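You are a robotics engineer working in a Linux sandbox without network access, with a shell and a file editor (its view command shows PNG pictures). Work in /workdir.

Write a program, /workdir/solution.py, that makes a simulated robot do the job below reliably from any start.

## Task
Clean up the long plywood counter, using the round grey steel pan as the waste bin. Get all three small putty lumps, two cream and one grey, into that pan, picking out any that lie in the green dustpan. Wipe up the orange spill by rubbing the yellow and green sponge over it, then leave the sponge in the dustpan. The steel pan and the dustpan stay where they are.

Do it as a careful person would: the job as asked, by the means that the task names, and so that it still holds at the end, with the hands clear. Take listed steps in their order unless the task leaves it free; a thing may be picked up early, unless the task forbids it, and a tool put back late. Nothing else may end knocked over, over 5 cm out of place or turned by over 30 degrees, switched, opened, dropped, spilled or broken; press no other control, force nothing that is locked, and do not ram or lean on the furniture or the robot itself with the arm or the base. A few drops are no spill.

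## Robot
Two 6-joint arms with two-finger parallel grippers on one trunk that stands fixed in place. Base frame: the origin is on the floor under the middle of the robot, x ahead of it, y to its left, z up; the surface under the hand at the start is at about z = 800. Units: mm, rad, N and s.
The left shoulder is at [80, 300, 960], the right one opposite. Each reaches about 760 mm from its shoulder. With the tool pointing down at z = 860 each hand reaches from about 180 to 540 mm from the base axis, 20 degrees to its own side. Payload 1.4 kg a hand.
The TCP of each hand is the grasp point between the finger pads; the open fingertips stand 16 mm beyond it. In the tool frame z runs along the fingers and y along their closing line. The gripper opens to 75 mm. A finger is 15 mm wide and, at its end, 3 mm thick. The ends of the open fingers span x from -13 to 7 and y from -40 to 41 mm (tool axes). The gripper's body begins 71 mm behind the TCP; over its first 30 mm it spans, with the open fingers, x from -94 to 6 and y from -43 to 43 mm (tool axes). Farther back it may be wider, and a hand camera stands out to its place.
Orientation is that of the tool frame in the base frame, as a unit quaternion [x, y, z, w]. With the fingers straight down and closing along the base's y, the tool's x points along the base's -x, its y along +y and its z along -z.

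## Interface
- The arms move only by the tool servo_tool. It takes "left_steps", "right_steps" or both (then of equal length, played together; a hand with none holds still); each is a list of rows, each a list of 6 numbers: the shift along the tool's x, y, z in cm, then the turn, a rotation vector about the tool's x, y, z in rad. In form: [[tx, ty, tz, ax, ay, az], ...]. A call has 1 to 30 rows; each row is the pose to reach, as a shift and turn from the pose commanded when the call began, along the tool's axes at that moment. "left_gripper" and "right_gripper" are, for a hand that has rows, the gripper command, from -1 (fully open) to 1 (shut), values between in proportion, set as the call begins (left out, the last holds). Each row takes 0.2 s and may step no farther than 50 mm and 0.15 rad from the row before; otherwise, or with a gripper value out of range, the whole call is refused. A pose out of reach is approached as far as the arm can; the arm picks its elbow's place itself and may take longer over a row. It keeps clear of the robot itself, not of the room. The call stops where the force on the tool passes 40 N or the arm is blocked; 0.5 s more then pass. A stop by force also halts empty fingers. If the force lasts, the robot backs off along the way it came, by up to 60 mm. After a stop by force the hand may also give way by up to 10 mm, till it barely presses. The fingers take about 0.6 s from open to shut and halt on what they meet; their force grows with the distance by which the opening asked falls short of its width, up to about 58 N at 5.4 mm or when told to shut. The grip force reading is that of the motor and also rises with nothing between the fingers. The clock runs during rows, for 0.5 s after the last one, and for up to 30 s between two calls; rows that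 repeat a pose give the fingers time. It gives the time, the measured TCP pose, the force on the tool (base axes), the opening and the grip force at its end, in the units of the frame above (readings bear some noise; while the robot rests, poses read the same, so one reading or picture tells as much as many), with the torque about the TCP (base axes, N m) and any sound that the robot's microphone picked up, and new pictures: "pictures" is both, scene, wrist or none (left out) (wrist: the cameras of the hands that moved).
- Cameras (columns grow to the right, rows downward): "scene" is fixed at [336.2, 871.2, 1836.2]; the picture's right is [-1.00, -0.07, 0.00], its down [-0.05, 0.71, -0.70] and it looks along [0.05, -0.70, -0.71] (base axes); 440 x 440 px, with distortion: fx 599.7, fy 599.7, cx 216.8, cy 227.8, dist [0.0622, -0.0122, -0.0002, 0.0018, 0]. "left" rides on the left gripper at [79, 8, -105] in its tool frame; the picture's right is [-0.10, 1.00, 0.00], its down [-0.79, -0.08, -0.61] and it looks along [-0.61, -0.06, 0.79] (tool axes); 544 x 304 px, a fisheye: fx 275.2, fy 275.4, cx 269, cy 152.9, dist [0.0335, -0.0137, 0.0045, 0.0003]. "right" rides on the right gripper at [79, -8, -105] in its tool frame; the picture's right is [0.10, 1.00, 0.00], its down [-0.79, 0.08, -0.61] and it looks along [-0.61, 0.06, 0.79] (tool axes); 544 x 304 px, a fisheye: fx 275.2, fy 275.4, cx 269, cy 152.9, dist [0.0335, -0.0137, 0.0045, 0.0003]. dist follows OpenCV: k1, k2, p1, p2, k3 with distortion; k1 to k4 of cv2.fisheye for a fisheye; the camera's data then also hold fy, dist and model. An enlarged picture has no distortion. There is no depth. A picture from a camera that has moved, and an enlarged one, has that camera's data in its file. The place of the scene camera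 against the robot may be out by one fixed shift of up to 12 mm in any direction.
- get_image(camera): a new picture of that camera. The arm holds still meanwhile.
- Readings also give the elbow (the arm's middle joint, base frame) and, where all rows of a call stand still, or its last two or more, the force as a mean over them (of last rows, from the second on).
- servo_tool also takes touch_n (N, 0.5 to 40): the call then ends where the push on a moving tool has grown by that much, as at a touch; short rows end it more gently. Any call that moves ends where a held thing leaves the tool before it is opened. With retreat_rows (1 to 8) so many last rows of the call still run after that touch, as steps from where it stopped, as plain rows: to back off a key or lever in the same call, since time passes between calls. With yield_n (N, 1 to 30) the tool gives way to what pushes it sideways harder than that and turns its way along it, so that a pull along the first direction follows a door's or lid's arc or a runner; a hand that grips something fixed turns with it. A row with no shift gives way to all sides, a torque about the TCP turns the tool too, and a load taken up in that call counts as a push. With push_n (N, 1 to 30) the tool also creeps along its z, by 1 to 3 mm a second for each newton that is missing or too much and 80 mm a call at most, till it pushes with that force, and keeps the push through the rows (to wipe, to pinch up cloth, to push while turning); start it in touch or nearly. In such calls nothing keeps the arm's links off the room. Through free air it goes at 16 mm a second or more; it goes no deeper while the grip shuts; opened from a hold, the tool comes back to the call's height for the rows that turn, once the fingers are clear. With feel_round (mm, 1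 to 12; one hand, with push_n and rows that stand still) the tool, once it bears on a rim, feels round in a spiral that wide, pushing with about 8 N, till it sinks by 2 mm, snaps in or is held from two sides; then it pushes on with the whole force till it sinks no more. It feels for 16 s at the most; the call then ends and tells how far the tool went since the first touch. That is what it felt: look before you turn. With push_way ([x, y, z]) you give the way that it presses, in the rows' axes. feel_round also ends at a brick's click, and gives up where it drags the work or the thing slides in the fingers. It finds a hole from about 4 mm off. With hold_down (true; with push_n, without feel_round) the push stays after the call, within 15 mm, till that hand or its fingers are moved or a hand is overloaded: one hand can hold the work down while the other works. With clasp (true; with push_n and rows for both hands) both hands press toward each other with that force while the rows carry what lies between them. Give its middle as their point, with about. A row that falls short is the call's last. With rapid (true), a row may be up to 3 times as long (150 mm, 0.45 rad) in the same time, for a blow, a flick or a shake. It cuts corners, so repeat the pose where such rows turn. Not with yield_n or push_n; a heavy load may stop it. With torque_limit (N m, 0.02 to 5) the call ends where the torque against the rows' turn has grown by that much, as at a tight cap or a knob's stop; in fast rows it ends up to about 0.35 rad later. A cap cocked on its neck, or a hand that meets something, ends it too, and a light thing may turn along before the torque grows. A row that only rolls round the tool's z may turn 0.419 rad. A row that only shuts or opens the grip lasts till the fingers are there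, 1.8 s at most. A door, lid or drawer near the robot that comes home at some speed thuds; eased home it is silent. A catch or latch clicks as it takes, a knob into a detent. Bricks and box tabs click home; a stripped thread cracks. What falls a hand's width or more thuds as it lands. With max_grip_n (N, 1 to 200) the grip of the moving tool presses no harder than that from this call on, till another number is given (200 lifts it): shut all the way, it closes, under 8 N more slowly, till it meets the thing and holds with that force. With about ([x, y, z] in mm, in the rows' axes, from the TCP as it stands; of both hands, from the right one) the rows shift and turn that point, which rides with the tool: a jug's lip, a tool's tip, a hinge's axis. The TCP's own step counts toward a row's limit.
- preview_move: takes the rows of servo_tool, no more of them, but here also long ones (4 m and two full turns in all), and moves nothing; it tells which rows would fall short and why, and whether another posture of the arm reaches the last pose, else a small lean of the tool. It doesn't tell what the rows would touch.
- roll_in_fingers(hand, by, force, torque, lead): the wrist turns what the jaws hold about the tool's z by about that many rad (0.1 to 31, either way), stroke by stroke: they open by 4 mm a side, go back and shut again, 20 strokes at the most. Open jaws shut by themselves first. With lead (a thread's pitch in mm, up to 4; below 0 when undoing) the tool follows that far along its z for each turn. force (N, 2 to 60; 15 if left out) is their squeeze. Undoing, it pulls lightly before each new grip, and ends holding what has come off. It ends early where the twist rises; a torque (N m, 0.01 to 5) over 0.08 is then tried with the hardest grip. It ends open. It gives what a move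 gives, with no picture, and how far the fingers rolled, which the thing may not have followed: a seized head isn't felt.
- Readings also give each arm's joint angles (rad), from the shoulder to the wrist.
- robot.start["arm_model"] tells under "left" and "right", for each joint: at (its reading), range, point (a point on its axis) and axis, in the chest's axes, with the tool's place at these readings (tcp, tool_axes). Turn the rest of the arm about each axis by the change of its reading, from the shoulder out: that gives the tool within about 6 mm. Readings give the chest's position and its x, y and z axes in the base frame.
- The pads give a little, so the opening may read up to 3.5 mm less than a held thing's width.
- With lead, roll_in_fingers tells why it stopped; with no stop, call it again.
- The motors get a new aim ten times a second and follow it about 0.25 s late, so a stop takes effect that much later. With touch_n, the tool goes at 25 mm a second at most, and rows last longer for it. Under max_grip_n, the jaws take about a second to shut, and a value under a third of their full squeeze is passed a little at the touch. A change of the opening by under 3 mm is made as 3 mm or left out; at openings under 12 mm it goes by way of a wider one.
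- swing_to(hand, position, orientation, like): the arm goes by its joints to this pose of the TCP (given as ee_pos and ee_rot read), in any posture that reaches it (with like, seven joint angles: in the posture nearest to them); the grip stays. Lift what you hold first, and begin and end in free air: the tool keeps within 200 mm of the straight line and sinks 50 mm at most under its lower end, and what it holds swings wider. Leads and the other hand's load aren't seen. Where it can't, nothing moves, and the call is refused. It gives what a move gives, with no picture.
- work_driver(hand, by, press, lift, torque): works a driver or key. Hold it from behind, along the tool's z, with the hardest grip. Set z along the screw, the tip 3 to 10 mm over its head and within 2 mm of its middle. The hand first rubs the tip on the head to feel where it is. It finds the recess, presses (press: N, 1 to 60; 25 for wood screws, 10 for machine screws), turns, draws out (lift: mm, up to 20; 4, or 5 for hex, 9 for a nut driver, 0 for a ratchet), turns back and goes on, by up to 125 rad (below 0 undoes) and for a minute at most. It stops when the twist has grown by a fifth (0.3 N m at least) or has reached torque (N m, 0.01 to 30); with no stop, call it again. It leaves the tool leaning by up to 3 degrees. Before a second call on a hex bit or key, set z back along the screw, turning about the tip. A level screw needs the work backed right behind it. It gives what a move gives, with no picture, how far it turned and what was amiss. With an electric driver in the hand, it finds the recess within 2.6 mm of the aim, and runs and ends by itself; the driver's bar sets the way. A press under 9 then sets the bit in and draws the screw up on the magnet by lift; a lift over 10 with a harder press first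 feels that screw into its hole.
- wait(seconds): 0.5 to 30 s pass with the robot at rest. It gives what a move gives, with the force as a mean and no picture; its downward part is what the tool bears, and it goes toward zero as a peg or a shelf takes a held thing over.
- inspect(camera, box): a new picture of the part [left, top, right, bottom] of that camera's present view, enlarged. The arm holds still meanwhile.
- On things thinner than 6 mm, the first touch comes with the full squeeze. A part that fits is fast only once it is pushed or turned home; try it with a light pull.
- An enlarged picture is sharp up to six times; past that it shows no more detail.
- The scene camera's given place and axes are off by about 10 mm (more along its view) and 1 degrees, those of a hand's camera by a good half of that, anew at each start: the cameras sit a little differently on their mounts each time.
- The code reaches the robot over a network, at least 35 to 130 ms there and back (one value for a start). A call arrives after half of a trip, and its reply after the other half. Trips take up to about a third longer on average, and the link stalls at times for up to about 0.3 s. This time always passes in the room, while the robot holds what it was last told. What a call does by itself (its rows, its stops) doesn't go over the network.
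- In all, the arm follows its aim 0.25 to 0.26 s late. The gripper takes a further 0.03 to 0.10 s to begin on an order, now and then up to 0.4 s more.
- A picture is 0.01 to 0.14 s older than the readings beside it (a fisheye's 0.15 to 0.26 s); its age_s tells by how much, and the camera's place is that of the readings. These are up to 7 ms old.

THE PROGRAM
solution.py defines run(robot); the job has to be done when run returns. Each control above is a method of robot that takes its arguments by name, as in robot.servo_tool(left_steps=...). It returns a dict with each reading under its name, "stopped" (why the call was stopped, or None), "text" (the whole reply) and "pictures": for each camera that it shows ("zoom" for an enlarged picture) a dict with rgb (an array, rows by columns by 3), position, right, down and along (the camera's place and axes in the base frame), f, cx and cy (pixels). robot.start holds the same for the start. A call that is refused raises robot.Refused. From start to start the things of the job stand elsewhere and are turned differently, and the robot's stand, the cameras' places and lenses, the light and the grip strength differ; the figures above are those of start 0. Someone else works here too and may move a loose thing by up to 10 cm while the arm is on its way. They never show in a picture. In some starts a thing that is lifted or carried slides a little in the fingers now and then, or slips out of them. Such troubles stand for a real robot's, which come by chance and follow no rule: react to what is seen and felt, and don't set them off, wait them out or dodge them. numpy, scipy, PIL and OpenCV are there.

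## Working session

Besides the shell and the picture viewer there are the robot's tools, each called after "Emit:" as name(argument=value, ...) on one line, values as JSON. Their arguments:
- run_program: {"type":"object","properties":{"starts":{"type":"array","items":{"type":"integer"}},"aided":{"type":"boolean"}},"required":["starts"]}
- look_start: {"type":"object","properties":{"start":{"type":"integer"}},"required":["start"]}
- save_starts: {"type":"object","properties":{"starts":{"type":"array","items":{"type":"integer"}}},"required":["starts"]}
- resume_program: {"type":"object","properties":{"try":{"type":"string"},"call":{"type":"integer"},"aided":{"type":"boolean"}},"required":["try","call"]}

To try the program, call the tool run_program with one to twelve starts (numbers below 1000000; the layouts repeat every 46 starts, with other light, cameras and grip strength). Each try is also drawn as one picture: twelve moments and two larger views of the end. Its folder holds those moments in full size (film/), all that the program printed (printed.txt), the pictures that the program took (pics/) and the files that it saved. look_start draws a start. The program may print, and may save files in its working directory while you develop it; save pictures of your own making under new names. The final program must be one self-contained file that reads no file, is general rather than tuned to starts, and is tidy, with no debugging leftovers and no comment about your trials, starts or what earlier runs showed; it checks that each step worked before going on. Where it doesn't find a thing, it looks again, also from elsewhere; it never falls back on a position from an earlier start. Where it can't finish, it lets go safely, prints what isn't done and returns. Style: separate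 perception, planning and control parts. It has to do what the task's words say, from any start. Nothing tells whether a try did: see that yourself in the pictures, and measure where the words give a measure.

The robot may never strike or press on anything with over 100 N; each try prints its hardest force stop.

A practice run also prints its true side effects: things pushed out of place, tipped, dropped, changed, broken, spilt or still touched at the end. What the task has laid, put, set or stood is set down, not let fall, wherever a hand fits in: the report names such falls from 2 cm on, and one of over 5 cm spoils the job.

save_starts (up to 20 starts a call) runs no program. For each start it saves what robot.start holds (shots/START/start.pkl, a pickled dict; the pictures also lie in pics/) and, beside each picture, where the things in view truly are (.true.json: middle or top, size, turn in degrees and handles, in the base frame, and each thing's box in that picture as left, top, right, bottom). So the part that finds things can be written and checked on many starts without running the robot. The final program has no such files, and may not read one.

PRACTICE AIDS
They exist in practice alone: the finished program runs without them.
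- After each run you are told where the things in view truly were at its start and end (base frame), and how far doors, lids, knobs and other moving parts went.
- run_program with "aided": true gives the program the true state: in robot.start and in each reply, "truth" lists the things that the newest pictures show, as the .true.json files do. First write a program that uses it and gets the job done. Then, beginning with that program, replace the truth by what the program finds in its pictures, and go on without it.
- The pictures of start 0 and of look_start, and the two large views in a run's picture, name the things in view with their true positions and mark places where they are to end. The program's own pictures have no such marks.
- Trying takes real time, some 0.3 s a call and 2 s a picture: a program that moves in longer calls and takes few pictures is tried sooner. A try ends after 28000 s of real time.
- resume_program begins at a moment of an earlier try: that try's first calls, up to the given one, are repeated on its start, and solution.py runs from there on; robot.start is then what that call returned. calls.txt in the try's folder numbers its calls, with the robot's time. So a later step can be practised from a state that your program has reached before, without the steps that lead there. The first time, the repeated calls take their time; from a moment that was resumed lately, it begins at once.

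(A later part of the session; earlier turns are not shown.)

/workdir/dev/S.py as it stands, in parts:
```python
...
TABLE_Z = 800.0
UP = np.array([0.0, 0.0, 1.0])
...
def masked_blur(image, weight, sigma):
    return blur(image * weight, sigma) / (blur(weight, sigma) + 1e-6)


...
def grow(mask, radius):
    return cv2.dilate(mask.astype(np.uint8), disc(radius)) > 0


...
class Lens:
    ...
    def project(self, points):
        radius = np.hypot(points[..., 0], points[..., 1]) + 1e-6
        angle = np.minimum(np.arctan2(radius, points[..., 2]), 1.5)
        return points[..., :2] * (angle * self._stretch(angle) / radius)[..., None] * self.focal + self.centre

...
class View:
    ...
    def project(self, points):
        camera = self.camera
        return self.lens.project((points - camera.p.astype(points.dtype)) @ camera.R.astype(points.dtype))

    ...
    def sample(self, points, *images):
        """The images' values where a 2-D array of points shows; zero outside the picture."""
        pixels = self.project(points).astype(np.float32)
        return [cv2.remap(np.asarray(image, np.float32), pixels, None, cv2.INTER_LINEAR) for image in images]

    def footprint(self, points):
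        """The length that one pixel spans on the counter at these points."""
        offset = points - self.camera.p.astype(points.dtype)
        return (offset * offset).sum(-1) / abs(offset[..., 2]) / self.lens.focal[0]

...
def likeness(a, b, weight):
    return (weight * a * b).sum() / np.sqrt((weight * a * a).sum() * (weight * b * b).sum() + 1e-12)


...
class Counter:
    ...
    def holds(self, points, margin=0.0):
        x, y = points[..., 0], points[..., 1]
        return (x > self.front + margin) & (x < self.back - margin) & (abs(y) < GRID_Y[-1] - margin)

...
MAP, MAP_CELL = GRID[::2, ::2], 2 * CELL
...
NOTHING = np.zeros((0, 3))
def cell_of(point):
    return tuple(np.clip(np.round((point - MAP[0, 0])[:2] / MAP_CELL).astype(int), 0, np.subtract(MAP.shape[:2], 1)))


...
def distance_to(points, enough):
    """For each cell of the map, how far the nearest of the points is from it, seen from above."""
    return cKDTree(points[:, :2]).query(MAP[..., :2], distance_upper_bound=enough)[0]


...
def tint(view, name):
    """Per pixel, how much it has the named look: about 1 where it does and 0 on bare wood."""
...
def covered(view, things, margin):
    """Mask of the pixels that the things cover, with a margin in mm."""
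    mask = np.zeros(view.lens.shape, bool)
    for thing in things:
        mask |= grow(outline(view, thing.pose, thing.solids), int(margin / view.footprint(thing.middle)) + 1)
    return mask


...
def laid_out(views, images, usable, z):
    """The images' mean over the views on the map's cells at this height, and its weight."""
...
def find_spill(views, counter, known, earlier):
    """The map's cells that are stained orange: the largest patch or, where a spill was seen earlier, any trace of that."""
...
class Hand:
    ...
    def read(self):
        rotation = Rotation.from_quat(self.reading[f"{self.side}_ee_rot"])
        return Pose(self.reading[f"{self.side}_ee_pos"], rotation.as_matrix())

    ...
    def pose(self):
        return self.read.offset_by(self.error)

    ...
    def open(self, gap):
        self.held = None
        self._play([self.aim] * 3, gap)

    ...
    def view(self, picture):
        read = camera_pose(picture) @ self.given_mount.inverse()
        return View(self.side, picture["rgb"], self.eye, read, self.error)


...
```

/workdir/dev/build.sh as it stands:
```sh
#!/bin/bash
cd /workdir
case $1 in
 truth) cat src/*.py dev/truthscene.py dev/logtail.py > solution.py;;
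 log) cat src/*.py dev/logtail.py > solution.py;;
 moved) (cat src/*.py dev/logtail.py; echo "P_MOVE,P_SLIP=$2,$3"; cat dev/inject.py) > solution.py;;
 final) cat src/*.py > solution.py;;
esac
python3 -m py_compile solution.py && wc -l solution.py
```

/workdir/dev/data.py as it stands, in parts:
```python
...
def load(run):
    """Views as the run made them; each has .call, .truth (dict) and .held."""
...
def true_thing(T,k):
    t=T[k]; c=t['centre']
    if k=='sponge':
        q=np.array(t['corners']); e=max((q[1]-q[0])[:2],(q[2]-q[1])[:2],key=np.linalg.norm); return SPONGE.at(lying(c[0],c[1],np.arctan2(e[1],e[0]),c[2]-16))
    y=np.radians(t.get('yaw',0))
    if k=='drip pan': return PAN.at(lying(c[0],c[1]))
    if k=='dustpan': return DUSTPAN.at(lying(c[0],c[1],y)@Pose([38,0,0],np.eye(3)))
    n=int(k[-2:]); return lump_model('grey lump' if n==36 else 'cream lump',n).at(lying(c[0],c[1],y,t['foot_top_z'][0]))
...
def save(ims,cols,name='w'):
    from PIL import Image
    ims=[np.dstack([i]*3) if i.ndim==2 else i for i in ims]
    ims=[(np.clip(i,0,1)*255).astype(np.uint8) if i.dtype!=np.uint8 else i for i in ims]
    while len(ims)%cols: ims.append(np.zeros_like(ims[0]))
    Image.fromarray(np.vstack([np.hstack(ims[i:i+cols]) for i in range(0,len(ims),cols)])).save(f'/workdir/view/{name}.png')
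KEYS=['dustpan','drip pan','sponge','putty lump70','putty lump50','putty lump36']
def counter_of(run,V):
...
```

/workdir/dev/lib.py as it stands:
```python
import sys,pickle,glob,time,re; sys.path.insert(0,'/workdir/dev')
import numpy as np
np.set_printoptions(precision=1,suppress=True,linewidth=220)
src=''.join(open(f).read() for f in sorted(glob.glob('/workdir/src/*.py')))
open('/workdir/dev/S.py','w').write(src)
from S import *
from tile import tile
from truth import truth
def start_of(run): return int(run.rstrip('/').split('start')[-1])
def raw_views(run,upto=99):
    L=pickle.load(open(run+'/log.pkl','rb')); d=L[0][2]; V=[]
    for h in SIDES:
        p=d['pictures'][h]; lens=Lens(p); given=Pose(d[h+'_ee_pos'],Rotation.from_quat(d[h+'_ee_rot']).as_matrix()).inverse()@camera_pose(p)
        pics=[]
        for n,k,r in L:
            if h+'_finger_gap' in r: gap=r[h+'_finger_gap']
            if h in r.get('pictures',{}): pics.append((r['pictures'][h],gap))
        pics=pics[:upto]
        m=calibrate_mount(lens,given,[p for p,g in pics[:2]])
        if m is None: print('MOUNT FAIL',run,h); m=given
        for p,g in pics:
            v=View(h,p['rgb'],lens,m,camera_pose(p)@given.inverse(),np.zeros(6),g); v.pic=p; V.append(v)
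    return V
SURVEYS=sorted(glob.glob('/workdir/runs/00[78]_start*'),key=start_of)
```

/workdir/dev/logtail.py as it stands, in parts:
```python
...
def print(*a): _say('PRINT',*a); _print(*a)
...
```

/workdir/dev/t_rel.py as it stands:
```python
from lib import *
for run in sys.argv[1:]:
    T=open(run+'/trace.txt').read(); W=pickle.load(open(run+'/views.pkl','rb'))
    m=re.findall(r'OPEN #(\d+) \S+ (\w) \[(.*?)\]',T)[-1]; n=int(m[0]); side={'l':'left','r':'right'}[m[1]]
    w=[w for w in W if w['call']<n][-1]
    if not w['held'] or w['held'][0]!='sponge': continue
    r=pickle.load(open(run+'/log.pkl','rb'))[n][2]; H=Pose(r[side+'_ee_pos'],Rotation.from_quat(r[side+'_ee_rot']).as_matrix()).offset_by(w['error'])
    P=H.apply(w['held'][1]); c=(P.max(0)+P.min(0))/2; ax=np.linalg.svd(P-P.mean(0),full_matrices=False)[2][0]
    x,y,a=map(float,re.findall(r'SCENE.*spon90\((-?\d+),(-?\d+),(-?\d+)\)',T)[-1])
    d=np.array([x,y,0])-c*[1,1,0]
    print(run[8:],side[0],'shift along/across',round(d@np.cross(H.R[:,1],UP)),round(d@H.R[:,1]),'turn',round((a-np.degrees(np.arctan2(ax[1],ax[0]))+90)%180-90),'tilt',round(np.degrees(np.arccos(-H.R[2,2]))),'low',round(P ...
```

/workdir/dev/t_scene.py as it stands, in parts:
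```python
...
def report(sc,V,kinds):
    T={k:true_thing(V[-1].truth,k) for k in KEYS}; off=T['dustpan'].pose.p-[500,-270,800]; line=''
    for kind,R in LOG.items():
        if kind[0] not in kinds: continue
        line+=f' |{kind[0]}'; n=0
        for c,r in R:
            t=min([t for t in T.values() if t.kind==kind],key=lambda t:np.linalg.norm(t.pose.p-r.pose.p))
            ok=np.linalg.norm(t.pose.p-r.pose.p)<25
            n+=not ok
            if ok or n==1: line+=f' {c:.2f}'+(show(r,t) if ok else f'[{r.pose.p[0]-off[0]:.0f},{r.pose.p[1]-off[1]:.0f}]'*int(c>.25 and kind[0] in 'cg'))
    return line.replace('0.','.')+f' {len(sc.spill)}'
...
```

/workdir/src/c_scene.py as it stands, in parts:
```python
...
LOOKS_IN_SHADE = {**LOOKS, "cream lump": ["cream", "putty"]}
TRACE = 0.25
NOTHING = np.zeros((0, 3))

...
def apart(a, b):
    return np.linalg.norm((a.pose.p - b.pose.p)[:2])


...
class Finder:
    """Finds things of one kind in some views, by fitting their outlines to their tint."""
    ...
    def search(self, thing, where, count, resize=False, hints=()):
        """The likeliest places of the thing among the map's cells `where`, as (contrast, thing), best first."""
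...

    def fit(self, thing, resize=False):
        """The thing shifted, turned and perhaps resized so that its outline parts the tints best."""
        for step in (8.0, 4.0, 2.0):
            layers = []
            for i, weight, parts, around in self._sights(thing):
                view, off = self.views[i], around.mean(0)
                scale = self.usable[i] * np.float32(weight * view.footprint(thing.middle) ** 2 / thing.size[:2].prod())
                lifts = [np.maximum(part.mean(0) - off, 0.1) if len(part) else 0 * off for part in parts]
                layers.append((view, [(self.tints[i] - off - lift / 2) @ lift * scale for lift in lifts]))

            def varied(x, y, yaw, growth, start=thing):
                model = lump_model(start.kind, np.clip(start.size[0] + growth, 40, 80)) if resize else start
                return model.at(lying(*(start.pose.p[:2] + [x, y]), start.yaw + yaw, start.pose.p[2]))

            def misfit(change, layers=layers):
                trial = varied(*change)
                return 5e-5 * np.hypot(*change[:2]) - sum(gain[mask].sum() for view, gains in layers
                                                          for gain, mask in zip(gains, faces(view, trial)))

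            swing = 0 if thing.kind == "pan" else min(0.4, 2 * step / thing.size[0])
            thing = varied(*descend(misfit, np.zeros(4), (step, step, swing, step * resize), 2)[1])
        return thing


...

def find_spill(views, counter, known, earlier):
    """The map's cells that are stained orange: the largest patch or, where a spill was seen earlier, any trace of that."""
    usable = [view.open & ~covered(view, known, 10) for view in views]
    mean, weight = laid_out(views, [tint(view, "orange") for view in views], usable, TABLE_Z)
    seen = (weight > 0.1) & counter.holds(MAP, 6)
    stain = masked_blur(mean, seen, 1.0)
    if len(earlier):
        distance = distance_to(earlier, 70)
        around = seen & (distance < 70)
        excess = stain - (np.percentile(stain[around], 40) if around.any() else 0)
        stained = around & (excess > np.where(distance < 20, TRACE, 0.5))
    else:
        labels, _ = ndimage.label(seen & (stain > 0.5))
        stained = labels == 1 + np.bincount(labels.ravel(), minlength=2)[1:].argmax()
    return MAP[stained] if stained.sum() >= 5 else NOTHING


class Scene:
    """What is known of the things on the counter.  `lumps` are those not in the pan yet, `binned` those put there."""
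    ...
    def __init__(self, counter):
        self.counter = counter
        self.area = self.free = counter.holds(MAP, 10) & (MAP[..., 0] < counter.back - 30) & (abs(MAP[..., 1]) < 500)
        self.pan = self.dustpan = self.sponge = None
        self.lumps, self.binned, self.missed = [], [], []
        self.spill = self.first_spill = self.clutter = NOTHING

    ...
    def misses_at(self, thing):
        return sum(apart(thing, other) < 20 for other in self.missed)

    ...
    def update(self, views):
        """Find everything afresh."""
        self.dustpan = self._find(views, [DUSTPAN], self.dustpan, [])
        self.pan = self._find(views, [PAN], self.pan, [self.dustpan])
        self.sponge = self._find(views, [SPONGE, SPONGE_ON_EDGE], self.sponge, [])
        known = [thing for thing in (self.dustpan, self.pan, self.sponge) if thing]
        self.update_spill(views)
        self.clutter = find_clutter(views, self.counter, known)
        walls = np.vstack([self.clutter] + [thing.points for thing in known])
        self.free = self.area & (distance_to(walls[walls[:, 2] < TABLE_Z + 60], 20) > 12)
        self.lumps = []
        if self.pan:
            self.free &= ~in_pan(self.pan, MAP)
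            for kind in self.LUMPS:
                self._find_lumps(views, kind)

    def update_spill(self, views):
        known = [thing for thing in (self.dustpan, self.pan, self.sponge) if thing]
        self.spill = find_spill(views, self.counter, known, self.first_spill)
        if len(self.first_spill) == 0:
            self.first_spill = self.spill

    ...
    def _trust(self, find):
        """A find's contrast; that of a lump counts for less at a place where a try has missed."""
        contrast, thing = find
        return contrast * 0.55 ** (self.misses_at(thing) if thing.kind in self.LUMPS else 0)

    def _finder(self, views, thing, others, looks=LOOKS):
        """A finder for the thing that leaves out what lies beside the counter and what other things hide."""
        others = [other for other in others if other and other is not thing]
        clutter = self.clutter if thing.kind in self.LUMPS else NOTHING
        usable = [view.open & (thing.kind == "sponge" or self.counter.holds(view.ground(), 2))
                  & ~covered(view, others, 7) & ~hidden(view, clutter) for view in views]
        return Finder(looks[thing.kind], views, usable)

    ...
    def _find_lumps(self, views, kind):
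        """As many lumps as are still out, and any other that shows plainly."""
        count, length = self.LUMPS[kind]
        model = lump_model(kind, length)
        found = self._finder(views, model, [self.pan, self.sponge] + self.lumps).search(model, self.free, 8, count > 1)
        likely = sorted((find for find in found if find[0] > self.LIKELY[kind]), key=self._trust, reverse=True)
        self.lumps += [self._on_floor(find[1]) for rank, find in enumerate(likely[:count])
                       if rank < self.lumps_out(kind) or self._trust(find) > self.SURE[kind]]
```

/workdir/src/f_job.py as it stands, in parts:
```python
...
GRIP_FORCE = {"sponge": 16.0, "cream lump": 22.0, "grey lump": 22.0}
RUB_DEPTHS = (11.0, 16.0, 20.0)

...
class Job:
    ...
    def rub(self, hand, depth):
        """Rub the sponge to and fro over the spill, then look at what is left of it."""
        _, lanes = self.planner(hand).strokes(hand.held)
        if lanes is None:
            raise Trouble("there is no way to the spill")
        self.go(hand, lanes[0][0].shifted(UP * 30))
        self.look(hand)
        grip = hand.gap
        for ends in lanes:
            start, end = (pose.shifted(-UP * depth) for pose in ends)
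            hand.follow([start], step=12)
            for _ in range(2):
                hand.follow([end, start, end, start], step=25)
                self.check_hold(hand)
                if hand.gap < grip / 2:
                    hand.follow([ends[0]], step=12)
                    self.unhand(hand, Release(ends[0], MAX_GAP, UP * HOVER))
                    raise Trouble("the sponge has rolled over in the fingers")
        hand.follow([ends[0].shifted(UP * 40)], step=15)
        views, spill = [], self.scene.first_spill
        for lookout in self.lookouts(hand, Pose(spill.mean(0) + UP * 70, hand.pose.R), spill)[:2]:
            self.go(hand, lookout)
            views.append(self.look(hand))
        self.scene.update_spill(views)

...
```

```bash
cd /workdir/dev; cat > t_flat2.py <<'EOF'
from data import *
R=[(f,r) for f in sorted(glob.glob('/tmp/flat_*.pkl')) for r in pickle.load(open(f,'rb'))]
def meas(r,dz=0,s1=1.5,s2=6,rad=20,fp=1.3,top=5,agg=np.median):
    o=np.arange(-36,36.1); w=(np.hypot(*np.meshgrid(o,o))<rad)
    L=[]
    for g,u,f,c in sorted(r['P'][dz],key=lambda p:p[2]):
        u=(u>.99).astype(np.float32)
        if f>fp or u[w].mean()<.7: continue
        L.append((masked_blur(g,u,s1)-masked_blur(g,u,s2),u*w))
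    L=L[:top]
    if len(L)<2: return np.nan
    return agg([likeness(a,b,u*v) for (a,u),(b,v) in combinations(L,2)])
tr=np.array([r['d']<15 for f,r in R]); c=np.array([r['c'] for f,r in R]); use=tr|(c>.17)
print(tr.sum(),(use&~tr).sum())
for k in [{},dict(s1=1),dict(s1=2),dict(s2=4),dict(s2=10),dict(rad=14),dict(fp=1.6),dict(fp=2),dict(fp=2,top=3),dict(fp=2,top=4),dict(fp=2,agg=np.mean),dict(fp=2,agg=np.max)]:
    m=np.array([meas(r,**k) if u else np.nan for (f,r),u in zip(R,use)])
    d=m-np.array([meas(r,dz=10,**k) if u else np.nan for (f,r),u in zip(R,use)])
    q=lambda x:np.round(np.nanpercentile(x,[0,5,25,50,75,95,100]),2).tolist()
    print(k,'nan',np.isnan(m[tr]).sum(),np.isnan(m[use&~tr]).sum(),'\n  true',q(m[tr]),'false',q(m[~tr]),'\n  diff true',q(d[tr]),'false',q(d[~tr]))
EOF
python3 t_flat2.py
```

```text
40 171
{} nan 29 142 
  true [-0.01, -0.01, 0.22, 0.41, 0.52, 0.65, 0.67] false [0.36, 0.41, 0.62, 0.79, 0.99, 1.0, 1.0] 
  diff true [-0.76, -0.72, -0.46, -0.34, -0.06, 0.18, 0.23] false [0.06, 0.12, 0.3, 0.41, 0.5, 0.94, 1.18]
{'s1': 1} nan 29 142 
  true [-0.03, -0.02, 0.2, 0.33, 0.52, 0.61, 0.63] false [0.38, 0.42, 0.63, 0.8, 0.98, 1.0, 1.0] 
  diff true [-0.75, -0.7, -0.48, -0.34, -0.05, 0.22, 0.28] false [0.07, 0.18, 0.33, 0.43, 0.55, 0.96, 1.18]
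{'s1': 2} nan 29 142 
  true [0.01, 0.02, 0.25, 0.47, 0.53, 0.69, 0.71] false [0.34, 0.4, 0.6, 0.78, 0.99, 1.0, 1.0] 
  diff true [-0.76, -0.73, -0.46, -0.28, -0.04, 0.15, 0.18] false [0.05, 0.06, 0.29, 0.38, 0.47, 0.9, 1.16]
{'s2': 4} nan 29 142 
  true [-0.11, -0.08, 0.11, 0.19, 0.5, 0.56, 0.56] false [0.41, 0.45, 0.64, 0.79, 0.98, 1.0, 1.0] 
  diff true [-0.75, -0.7, -0.54, -0.39, -0.03, 0.27, 0.34] false [0.08, 0.2, 0.32, 0.47, 0.63, 1.07, 1.27]
{'s2': 10} nan 29 142 
  true [0.16, 0.21, 0.46, 0.59, 0.65, 0.75, 0.79] false [0.27, 0.33, 0.54, 0.79, 0.99, 1.0, 1.0] 
  diff true [-0.63, -0.57, -0.31, -0.13, -0.01, 0.14, 0.14] false [0.02, 0.07, 0.22, 0.3, 0.33, 0.67, 0.86]
{'rad': 14} nan 28 140 
  true [-0.44, -0.33, -0.01, 0.22, 0.38, 0.53, 0.55] false [0.7, 0.74, 0.88, 0.94, 0.98, 1.0, 1.0] 
  diff true [-1.08, -1.03, -0.67, -0.42, -0.28, 0.15, 0.35] false [0.08, 0.17, 0.28, 0.37, 0.45, 0.7, 0.94]
{'fp': 1.6} nan 7 94 
  true [0.01, 0.1, 0.35, 0.53, 0.69, 0.91, 0.91] false [0.17, 0.41, 0.73, 0.98, 0.99, 1.0, 1.0] 
  diff true [-0.76, -0.66, -0.33, -0.13, -0.02, 0.05, 0.13] false [0.08, 0.28, 0.44, 0.61, 1.11, 1.24, 1.32]
{'fp': 2} nan 1 45 
  true [0.02, 0.13, 0.39, 0.54, 0.67, 0.91, 0.91] false [0.06, 0.58, 0.88, 0.97, 0.99, 1.0, 1.0] 
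  diff true [-0.75, -0.59, -0.25, -0.11, -0.02, 0.05, 0.08] false [0.05, 0.3, 0.58, 0.72, 1.0, 1.13, 1.24]
{'fp': 2, 'top': 3} nan 1 45 
  true [0.0, 0.12, 0.33, 0.54, 0.67, 0.91, 0.91] false [0.06, 0.44, 0.88, 0.97, 0.99, 1.0, 1.0] 
  diff true [-0.76, -0.64, -0.33, -0.1, -0.03, 0.18, 0.26] false [0.05, 0.19, 0.52, 0.9, 1.13, 1.22, 1.28]
{'fp': 2, 'top': 4} nan 1 45 
  true [0.01, 0.13, 0.42, 0.54, 0.67, 0.91, 0.91] false [0.06, 0.54, 0.88, 0.97, 0.99, 1.0, 1.0] 
  diff true [-0.76, -0.59, -0.23, -0.13, -0.02, 0.05, 0.13] false [0.05, 0.3, 0.56, 0.7, 1.0, 1.13, 1.24]
{'fp': 2, 'agg': <function mean at 0x7fdda174eb30>} nan 1 45 
  true [0.14, 0.27, 0.43, 0.56, 0.69, 0.91, 0.91] false [0.11, 0.54, 0.87, 0.97, 0.99, 1.0, 1.0] 
  diff true [-0.5, -0.43, -0.24, -0.09, -0.02, 0.08, 0.11] false [0.05, 0.3, 0.57, 0.72, 0.92, 1.07, 1.24]
{'fp': 2, 'agg': <function max at 0x7fdda174d8f0>} nan 1 45 
  true [0.14, 0.59, 0.73, 0.83, 0.9, 0.94, 0.98] false [0.43, 0.78, 0.94, 0.99, 1.0, 1.0, 1.0] 
  diff true [-0.43, -0.25, -0.1, -0.03, -0.0, 0.04, 0.08] false [0.0, 0.13, 0.24, 0.32, 0.57, 1.07, 1.24]
```

```bash
cd /workdir/dev; python3 - <<'EOF'
exec(open('t_flat2.py').read().split("for k in")[0])
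for k in [dict(fp=f,rad=r,top=t,agg=np.mean,s1=s) for f in (2.5,4) for r in (14,18) for t in (4,) for s in (1.5,)]+[dict(fp=9,rad=16,top=4,agg=np.mean),dict(fp=9,rad=16,top=6,agg=np.mean),dict(fp=9,rad=16,top=3,agg=np.mean)]:
    m=np.array([meas(r,**k) if u else np.nan for (f,r),u in zip(R,use)])
    d=m-np.array([meas(r,dz=10,**k) if u else np.nan for (f,r),u in zip(R,use)])
    q=lambda x:np.round(np.nanpercentile(x,[0,5,25,50,75,95,100]),2).tolist()
    print({a:b for a,b in k.items() if a!='agg'},'nan',np.isnan(m[tr]).sum(),np.isnan(m[use&~tr]).sum(),'\n  diff true',q(d[tr]),'false',q(d[~tr]))
for (f,r),x,u,t in zip(R,d,use,tr):
    if u and not t and not x>.25: print(f[10:-4],round(float(r['c']),2),r['p'],round(x,2),end='; ')
EOF
```

```text
40 171
{'fp': 2.5, 'rad': 14, 'top': 4, 's1': 1.5} nan 0 26 
  diff true [-0.73, -0.7, -0.42, -0.21, -0.09, 0.04, 0.16] false [0.03, 0.25, 0.42, 0.62, 0.82, 1.01, 1.07]
{'fp': 2.5, 'rad': 18, 'top': 4, 's1': 1.5} nan 0 27 
  diff true [-0.66, -0.49, -0.25, -0.14, -0.02, 0.07, 0.1] false [0.07, 0.27, 0.51, 0.71, 0.84, 1.0, 1.05]
{'fp': 4, 'rad': 14, 'top': 4, 's1': 1.5} nan 0 8 
  diff true [-0.73, -0.7, -0.37, -0.21, -0.09, 0.07, 0.28] false [-0.04, 0.06, 0.37, 0.58, 0.79, 0.99, 1.07]
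{'fp': 4, 'rad': 18, 'top': 4, 's1': 1.5} nan 0 8 
  diff true [-0.66, -0.49, -0.25, -0.14, -0.02, 0.07, 0.23] false [0.01, 0.11, 0.4, 0.68, 0.82, 0.99, 1.05]
{'fp': 9, 'rad': 16, 'top': 4} nan 0 6 
  diff true [-0.74, -0.59, -0.32, -0.17, -0.03, 0.15, 0.42] false [-0.18, 0.18, 0.37, 0.52, 0.7, 1.0, 1.09]
{'fp': 9, 'rad': 16, 'top': 6} nan 0 6 
  diff true [-0.51, -0.43, -0.2, -0.08, -0.0, 0.28, 0.34] false [-0.22, 0.13, 0.27, 0.52, 0.67, 0.98, 1.06]
{'fp': 9, 'rad': 16, 'top': 3} nan 0 6 
  diff true [-0.77, -0.63, -0.39, -0.21, -0.03, 0.12, 0.56] false [-0.13, 0.13, 0.39, 0.69, 0.83, 0.99, 1.18]
015_start101 0.2 [ 339.5 -339.5  800. ] 0.04; 015_start101 0.18 [636.   47.5 800. ] nan; 016_start105 0.27 [ 444. -230.  800.] 0.24; 016_start97 0.21 [439.5 233.5 800. ] 0.22; 018_start154 0.35 [395. 244. 800.] nan; 018_start154 0.21 [ 764. -455.  800.] 0.05; 019_start163 0.18 [444. 275. 800.] 0.13; 019_start164 0.31 [ 547. -336.  800.] 0.12; 022_start230 0.21 [ 809. -454.  800.] 0.14; 022_start231 0.19 [ 764. -456.  800.] 0.21; 022_start232 0.19 [ 765.  -453.5  800. ] 0.2; 023_start236 0.18 [ 394.5 -280.   800. ] 0.18; 023_start249 0.3 [350.5 220.5 800. ] nan; 023_start266 0.28 [ 452.5 -294.5  800. ] 0.08; 024_start295 0.28 [344. 219. 800.] nan; 024_start295 0.22 [344. 251. 800.] nan; 024_start295 0.18 [ 714. -411.  800.] 0.03; 024_start303 0.18 [ 399.5 -280.   800. ] 0.13; 024_start308 0.27 [ 447. -228.  800.] 0.25; 024_start314 0.18 [ 617. -367.  800.] -0.13; 024_start315 0.24 [ 446. -227.  800.] 0.25; 024_start317 0.25 [342.5 177.  800. ] nan; 030_start330 0.2 [ 570. -369.  800.] 0.04; 030_start330 0.19 [ 719. -452.  800.] 0.14; 
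```

```bash
cd /workdir; python3 - <<'EOF'
p='src/c_scene.py'; s=open(p).read()
s=s.replace('''    def fit(self, thing, resize=False):''','''    def is_flat(self, thing):
        """Whether it is a mere mark on the counter: then the views agree better at the counter's level than above it."""
        patch = np.stack(np.meshgrid(np.arange(-30.0, 31), np.arange(-30.0, 31), [0.0]), -1)[:, :, 0]
        middle = np.linalg.norm(patch, axis=-1) < 18
        sizes = [view.footprint(thing.middle) for view in self.views]

        def agreement(height):
            layers = []
            for i in np.argsort(sizes):
                grain, seen = self.views[i].sample(patch + thing.pose.p + UP * height, self.views[i].grain, self.usable[i])
                seen = seen > 0.99
                if sizes[i] < 2.5 and seen[middle].mean() > 0.7:
                    layers.append((masked_blur(grain, seen, 1.5) - masked_blur(grain, seen, 6), seen & middle))
            return np.mean([likeness(a, b, u & v) for (a, u), (b, v) in combinations(layers[:4], 2)] or [np.nan])

        return agreement(0) - agreement(10) > 0.22

    def fit(self, thing, resize=False):''')
s=s.replace("self.lumps, self.binned, self.missed = [], [], []","self.lumps, self.binned, self.missed, self.marks = [], [], [], []")
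s=s.replace("        self.lumps = []\n","        self.lumps, self.marks = [], []\n")
s=s.replace('''that of a lump counts for less at a place where a try has missed."""
        contrast, thing = find
        return contrast * 0.55 ** (self.misses_at(thing) if thing.kind in self.LUMPS else 0)''','''that of a lump counts for less where a try has missed or the counter bears a flat mark."""
        contrast, thing = find
        doubts = sum(apart(thing, other) < 20 for other in self.missed + self.marks)
        return contrast * 0.55 ** (doubts if thing.kind in self.LUMPS else 0)''')
s=s.replace('''        found = self._finder(views, model, [self.pan, self.sponge] + self.lumps).search(model, self.free, 8, count > 1)
        likely = sorted((find for find in found if find[0] > self.LIKELY[kind]), key=self._trust, reverse=True)
''','''        finder = self._finder(views, model, [self.pan, self.sponge] + self.lumps)
        likely = [find for find in finder.search(model, self.free, 8, count > 1) if find[0] > self.LIKELY[kind]]
        self.marks += [lump for contrast, lump in likely if contrast < self.SURE[kind] and finder.is_flat(lump)]
        likely.sort(key=self._trust, reverse=True)
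''')
open(p,'w').write(s)
EOF
cd dev; cat > t_mark.py <<'EOF'
from data import *
LOG={}; s0=Finder.search
def s1(s,t,*a,**k):
    r=s0(s,t,*a,**k); LOG[t.kind]=r; return r
Finder.search=s1
for run in sys.argv[1:]:
    V=load(run); T=[true_thing(V[0].truth,k) for k in KEYS[3:]]; V=V[:14]; sc=Scene(counter_of(run,V)); sc.update(V); o=''
    for kind in Scene.LUMPS:
        R=sorted([(sc._trust(f),f[0],min(apart(f[1],t) for t in T if t.kind==kind)<15) for f in LOG[kind]],reverse=True)
        o+=f' |{kind[0]} '+' '.join(f"{'T' if t else 'f'}{a:.2f}{'*'*int(a<c)}" for a,c,t in R[:3])
    print(start_of(run),o.replace('0.','.'),flush=True)
EOF
python3 - <<'EOF'
from data import *
ims=[]
V=load('../runs/030_start340'); x,y=361,8; P=np.array([x,y,800.])
for VV in (V[:14],[v for v in V if 200<=v.call<=206],V[-12:]):
    vs=[v for v in VV if v.open[tuple(np.clip(v.project(P).astype(int)[::-1],0,[303,543]))]]
    vs=sorted(vs,key=lambda v:v.footprint(P))[:3]; row=[]
    for v in vs:
        g=np.stack(np.meshgrid(np.linspace(x+90,x-90,300),np.linspace(y+90,y-90,300),[800.],indexing='ij'),-1)[:,:,0].astype(np.float32)
        row.append(np.clip(v.sample(g,v.rgb)[0]*1.2,0,255).astype(np.uint8))
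    ims+=row+[np.zeros((300,300,3),np.uint8)]*(3-len(row))
save(ims,3)
EOF
echo ../runs/030_start342 ../runs/030_start343 | tr ' ' '\n' > /dev/null; (timeout 500 python3 t_mark.py $(awk 'NR%2' /tmp/l) > /tmp/o1 2>&1 &  timeout 500 python3 t_mark.py $(awk 'NR%2==0' /tmp/l) > /tmp/o2 2>&1; wait); cat /tmp/o1 /tmp/o2
```

```text
101  |c T.93 T.83 f.15 |g T.39 f.20 f.18
104  |c T.95 T.87 f.13 |g T.79 f.15 f.14*
121  |c T.97 T.65 f.15 |g T.86 f.20 f.14*
135  |c T.96 T.85 f.15 |g T.85 f.17 f.14*
150  |c T.96 T.87 f.16 |g T.74 f.21 f.15*
152  |c T.98 T.82 f.14 |g T.51 f.18* f.15*
154  |c T.99 T.53 f.14 |g T.84 f.35 f.21
161  |c T.93 T.71 f.17 |g T.38 f.17 f.14*
163  |c T.97 T.52 f.16 |g T.62 f.19 f.15*
255  |c T.97 T.54 f.18 |g T.61 f.17 f.17*
231  |c T.98 T.94 f.20 |g T.26 f.19 f.17
233  |c T.84 T.67 f.14 |g T.38 f.15 f.11*
236  |c T.95 T.90 f.15 |g T.66 f.20 f.18
249  |c T.95 T.54 f.16 |g T.79 f.30 f.21*
266  |c T.97 T.91 f.14 |g T.41 f.16 f.15*
303  |c T.90 T.83 f.16 |g T.62 f.18 f.17
314  |c T.94 T.68 f.16 |g T.89 f.18 f.17
317  |c T.93 T.55 f.14 |g T.77 f.26 f.25
330  |c T.98 T.87 f.19 |g T.20 f.20 f.19
339  |c T.95 T.74 f.15 |g T.25 f.14* f.14
102  |c T.97 T.86 f.16 |g T.84 f.17* f.14
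105  |c T.96 T.81 f.13 |g T.49 f.15* f.15*
126  |c T.96 T.75 f.14 |g T.67 f.16* f.13*
97  |c T.97 T.82 f.15 |g T.65 f.17 f.17*
151  |c T.95 T.79 f.12 |g T.50 f.16* f.14*
153  |c T.96 T.86 f.14 |g T.35 f.19 f.12*
160  |c T.96 T.76 f.12 |g T.58 f.21 f.15*
162  |c T.95 T.83 f.14 |g T.84 f.16 f.14*
164  |c T.96 T.96 f.16 |g T.63 f.31 f.12*
230  |c T.98 T.88 f.15 |g T.52 f.21 f.16
232  |c T.98 T.90 f.15 |g T.32 f.19 f.14*
234  |c T.95 T.72 f.17 |g T.71 f.20 f.17*
237  |c T.92 T.91 f.17 |g T.53 f.17 f.11*
257  |c T.92 T.80 f.16 |g T.60 f.17 f.13*
295  |c T.96 T.53 f.18 |g T.81 f.28 f.22
308  |c T.96 T.69 f.15 |g T.85 f.18 f.15*
315  |c T.97 T.86 f.14 |g T.52 f.14* f.13*
318  |c T.95 T.52 f.13 |g T.55 f.15 f.13*
333  |c T.94 T.76 f.12 |g T.96 f.17 f.14*
340  |c T.97 T.89 f.17 |g T.27 f.20 f.15
343  |c T.98 T.83 f.13 |g T.81 f.19* f.14
```

View /workdir/view/w.png

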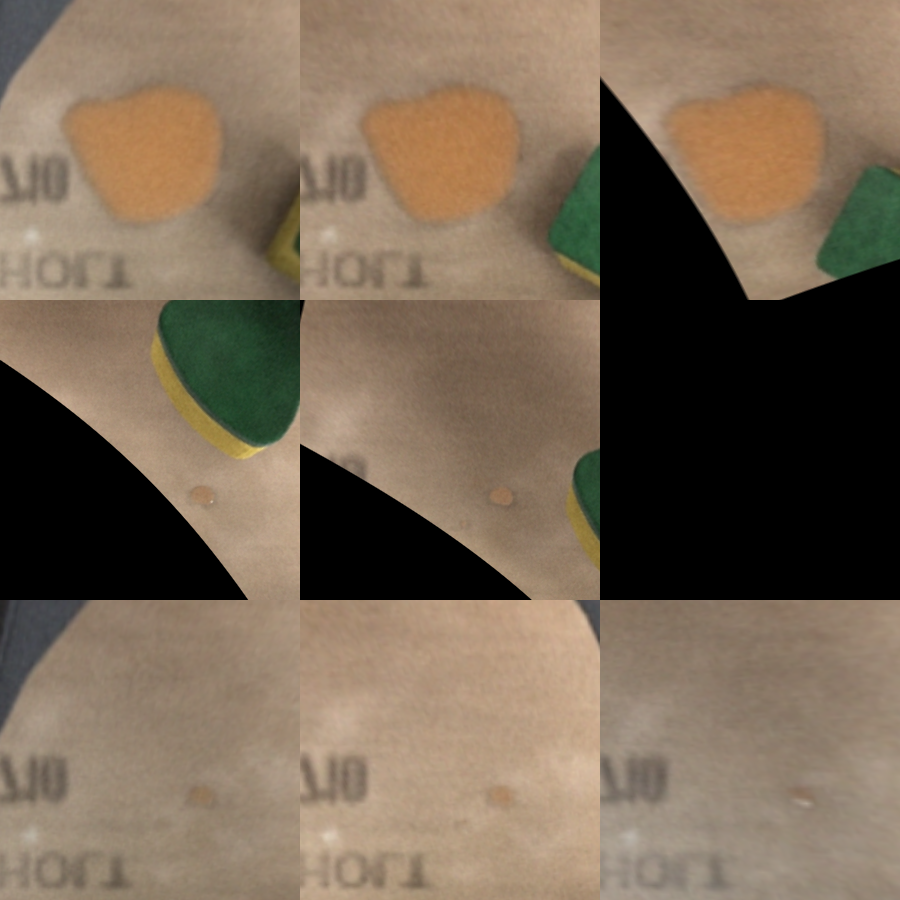

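```bash
cd /workdir/dev; awk '/SQUEEZE/{n++} n==4' ../runs/030_start340/trace.txt | head -12 | cut -c1-200; cat > t_res.py <<'EOF'
from data import *
ims=[]
def peak(views,C,known,first):
    usable=[v.open&~covered(v,known,10) for v in views]
    mean,weight=laid_out(views,[tint(v,'orange') for v in views],usable,TABLE_Z)
    seen=(weight>.1)&C.holds(MAP,6); stain=masked_blur(mean,seen,1.0); d=distance_to(first,70); around=seen&(d<70)
    ex=stain-np.percentile(stain[around],40); near=around&(d<20)
    loc=stain-masked_blur(mean,seen,5.0)
    i,j=cell_of(first.mean(0)); 
    ims.append(cv2.resize(np.clip(np.where(around,ex,0)[max(i-22,0):max(i-22,0)+44,j-22:j+22]*2+.3,0,1)[::-1,::-1],(132,132),interpolation=0))
    return f'{ex[near].max():.2f} {np.sort(ex[near])[-5]:.2f} loc {loc[around&(d<6)].max():.2f} seen {near.sum()/(d<20).sum():.2f}'
for run in sys.argv[1:]:
    V=load(run); C=counter_of(run,V); first=find_spill(V[:14],C,[true_thing(V[0].truth,k) for k in KEYS[:3]],NOTHING)
    calls=[int(l.split()[1][1:]) for l in open(run+'/trace.txt') if l.startswith('SPILL')]
    post=[c for c in calls if any(v.call==c and v.held for v in V)]
    print(start_of(run),*[peak([v for v in V if v.call<=c][-2:],C,[],first) for c in post[-1:]],'|',peak(V[-12:],C,[],first),len(post),flush=True)
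save(ims,10)
EOF
python3 t_res.py ../runs/02[2-4]_* ../runs/030_*
```

```text
SQUEEZE #185 t399 r [ 296.1 -117.1  821.3] lag [ 0.3  0.8 -1.7] gap 40.9 9.9
follow #186 t401 r [ 295.7 -116.5  858.7] lag [2.4 1.7 5.3] gap 36.8 miss [2.4 1.7 5.3]
travel #188 t410 r [415.   27.5 854.7] lag [ 0.7  0.2 -3.4] gap 36.8 err [-3.3  6.7 -0.3] [-2.1 -4.5 -2.3]
  look #190 0.59 [-3.1  5.  -1.1] [-2.2 -4.5 -1.8]
follow #191 t413 r [417.7  29.5 824.3] lag [ -2.   -1.8 -14.1] gap 36.8 miss [ -2.   -1.8 -14.1]
follow #192 t420 r [404.4  19.6 823.7] lag [ 11.3   8.1 -13.5] gap 36.8 miss [ 11.3   8.1 -13.5]
follow #193 t426 r [406.2  21.2 823.9] lag [  9.5   6.5 -13.7] gap 36.8 miss [  9.5   6.5 -13.7]
follow #194 t427 r [403.4  27.1 822.4] lag [ -0.7  16.2 -12.2] gap 36.8 miss [ -0.7  16.2 -12.2]
follow #195 t433 r [392.7  35.  823.5] lag [ 10.    8.3 -13.3] gap 36.8 miss [ 10.    8.3 -13.3]
follow #196 t440 r [391.5  35.9 823.5] lag [ 11.2   7.4 -13.3] gap 36.8 miss [ 11.2   7.4 -13.3]
follow #197 t441 r [388.5  43.9 822.8] lag [  1.1  14.9 -12.6] gap 36.8 miss [  1.1  14.9 -12.6]
follow #198 t447 r [378.9  50.4 823.6] lag [ 10.7   8.4 -13.4] gap 36.8 miss [ 10.7   8.4 -13.4]
230 0.14 0.14 loc 0.12 seen 0.99 | 0.12 0.12 loc 0.13 seen 1.00 1
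231 0.10 0.10 loc 0.03 seen 1.00 | 0.10 0.10 loc 0.03 seen 1.00 1
232 0.11 0.10 loc 0.04 seen 1.00 | 0.11 0.10 loc 0.03 seen 1.00 1
233 0.09 0.08 loc 0.03 seen 0.92 | 0.09 0.09 loc 0.03 seen 1.00 1
234 0.14 0.13 loc 0.05 seen 0.96 | 0.10 0.10 loc 0.03 seen 1.00 1
236 0.14 0.12 loc 0.03 seen 0.97 | 0.09 0.08 loc 0.02 seen 1.00 1
237 0.14 0.13 loc 0.07 seen 0.93 | 0.10 0.09 loc 0.03 seen 1.00 1
249 0.14 0.14 loc 0.03 seen 1.00 | 0.12 0.11 loc 0.02 seen 1.00 1
257 0.14 0.12 loc 0.04 seen 1.00 | 0.09 0.08 loc 0.02 seen 1.00 1
266 0.15 0.11 loc 0.03 seen 0.98 | 0.11 0.10 loc 0.02 seen 1.00 1
295 0.14 0.13 loc 0.03 seen 1.00 | 0.12 0.12 loc 0.02 seen 1.00 1
303 0.14 0.14 loc 0.04 seen 1.00 | 0.09 0.09 loc 0.03 seen 1.00 1
308 0.12 0.11 loc 0.04 seen 1.00 | 0.10 0.10 loc 0.03 seen 1.00 1
314 0.12 0.11 loc 0.03 seen 0.99 | 0.11 0.10 loc 0.03 seen 1.00 1
315 0.14 0.11 loc 0.03 seen 0.96 | 0.11 0.10 loc 0.03 seen 1.00 1
317 0.12 0.11 loc 0.04 seen 0.91 | 0.08 0.08 loc 0.02 seen 1.00 1
318 0.11 0.10 loc 0.03 seen 0.97 | 0.12 0.11 loc 0.03 seen 1.00 1
315 0.18 0.14 loc 0.04 seen 0.97 | 0.12 0.12 loc 0.03 seen 1.00 1
330 0.12 0.12 loc 0.02 seen 1.00 | 0.12 0.11 loc 0.02 seen 1.00 1
333 0.14 0.13 loc 0.04 seen 0.96 | 0.12 0.12 loc 0.03 seen 1.00 1
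339 0.17 0.17 loc 0.04 seen 0.99 | 0.09 0.09 loc 0.03 seen 1.00 1
340 0.26 0.20 loc 0.24 seen 0.93 | 0.23 0.18 loc 0.20 seen 1.00 1
342 0.11 0.10 loc 0.04 seen 0.85 | 0.12 0.11 loc 0.03 seen 1.00 1
343 0.14 0.13 loc 0.03 seen 1.00 | 0.13 0.12 loc 0.02 seen 1.00 1
```

View /workdir/view/w.png

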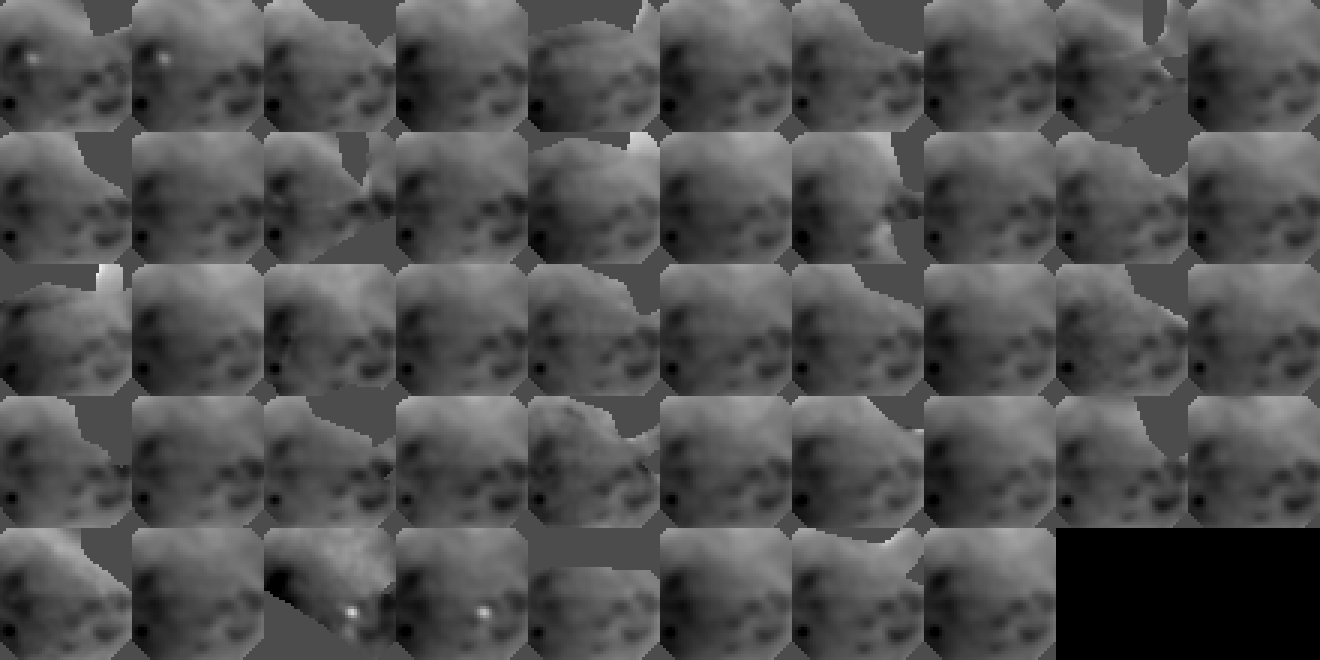

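```bash
cd /workdir; python3 - <<'EOF'
p='src/c_scene.py'; s=open(p).read()
s=s.replace("TRACE = 0.25\n","TRACE, SPECK = 0.25, 0.09\n")
s=s.replace("def find_spill(views, counter, known, earlier):","def find_spill(views, counter, known, earlier, specks):")
s=s.replace('''        stained = around & (excess > np.where(distance < 20, TRACE, 0.5))
''','''        stained = around & (excess > np.where(distance < 20, TRACE, 0.5))
        if specks:
            stained |= grow(seen & (distance < 8) & (stain - masked_blur(mean, seen, 5.0) > SPECK), 1)
''')
s=s.replace("def update_spill(self, views):","def update_spill(self, views, specks=False):")
s=s.replace("known, self.first_spill)","known, self.first_spill, specks)")
open(p,'w').write(s)
p='src/f_job.py'; s=open(p).read()
s=s.replace("self.scene.update_spill(views)","self.scene.update_spill(views, specks=True)")
s=s.replace("RUB_DEPTHS = (11.0, 16.0, 20.0)","RUB_DEPTHS = (11.0, 14.0, 17.0, 20.0)")
open(p,'w').write(s)
EOF
cd dev; cat > t_res2.py <<'EOF'
from data import *
for run in sys.argv[1:]:
    V=load(run); C=counter_of(run,V); K=[true_thing(V[0].truth,k) for k in KEYS[:3]]; first=find_spill(V[:14],C,K,NOTHING,False)
    calls=[int(l.split()[1][1:]) for l in open(run+'/trace.txt') if l.startswith('SPILL')]
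    post=[c for c in calls if any(v.call==c and v.held for v in V)]
    print(start_of(run),[len(find_spill([v for v in V if v.call<=c][-2:],C,K[:2],first,True)) for c in post],len(find_spill(V[-12:],C,K[:2],first,True)),end='; ',flush=True)
EOF
python3 t_res2.py ../runs/01[89]_* ../runs/02[1-4]_* ../runs/030_*; echo; python3 t_rel.py ../runs/030_* | cut -c1-200; grep -A12 -E "^  lower" ../runs/030_start342/trace.txt | tail -16 | head -9| cut -c1-200; cd ..; dev/build.sh log
```

```text
150 [0] 0; 151 [0] 0; 152 [0] 0; 153 [0] 0; 154 [0] 0; 160 [] 0; 161 [0] 0; 162 [0] 0; 163 [] 0; 164 [] 10; 255 [0] 0; 230 [12] 15; 231 [0] 0; 232 [0] 0; 233 [0] 0; 234 [0] 0; 236 [0] 0; 237 [0] 0; 249 [0] 0; 257 [0] 0; 266 [0] 0; 295 [0] 0; 303 [0] 0; 308 [0] 0; 314 [0] 0; 315 [0] 0; 317 [0] 0; 318 [0] 0; 315 [0] 0; 330 [0] 0; 333 [0] 0; 339 [0] 0; 340 [22] 19; 342 [0] 0; 343 [0] 0; 
030_start315 r shift along/across -2 2 turn -3 tilt 24 low 3
030_start330 r shift along/across 1 -1 turn -1 tilt 9 low 4
030_start333 r shift along/across 4 -1 turn 1 tilt 25 low 2
030_start339 r shift along/across 2 1 turn 0 tilt 20 low 4
030_start340 r shift along/across 7 1 turn 2 tilt 1 low 6
030_start342 r shift along/across 0 0 turn -2 tilt 14 low 3
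030_start343 r shift along/across 2 0 turn 0 tilt 25 low 4
follow #197 t419 r [405.6  41.9 822. ] lag [  9.7  -1.6 -11. ] gap 33.6 miss [  9.7  -1.6 -11. ]
follow #198 t425 r [409.   53.8 823. ] lag [  6.3 -13.5 -12. ] gap 33.6 miss [  6.3 -13.5 -12. ]
--
  lower 6 #222 t461 r [ 447.8 -269.5  827.1] lag [-3.3 -1.7 -7.6] gap 33.6 miss [-0.5 -0.4 -1.1]
OPEN #226 t466 r [ 442.6 -270.5  830.1] lag [1.2 0.3 4.5] gap 75.0
  look #228 0.73 [-4.8  1.6  3.1] [ 2.7  0.6 -1.8]
  SEARCH 1 0.69 spon90(440,-269,180)
AGAIN #228 spon90(452,-270,-0) -> spon90(440,-269,1) 0.63
  look #239 0.73 [-2.3 -1.   1.1] [ 2.8  0.4 -1.7]
1689 solution.py
```

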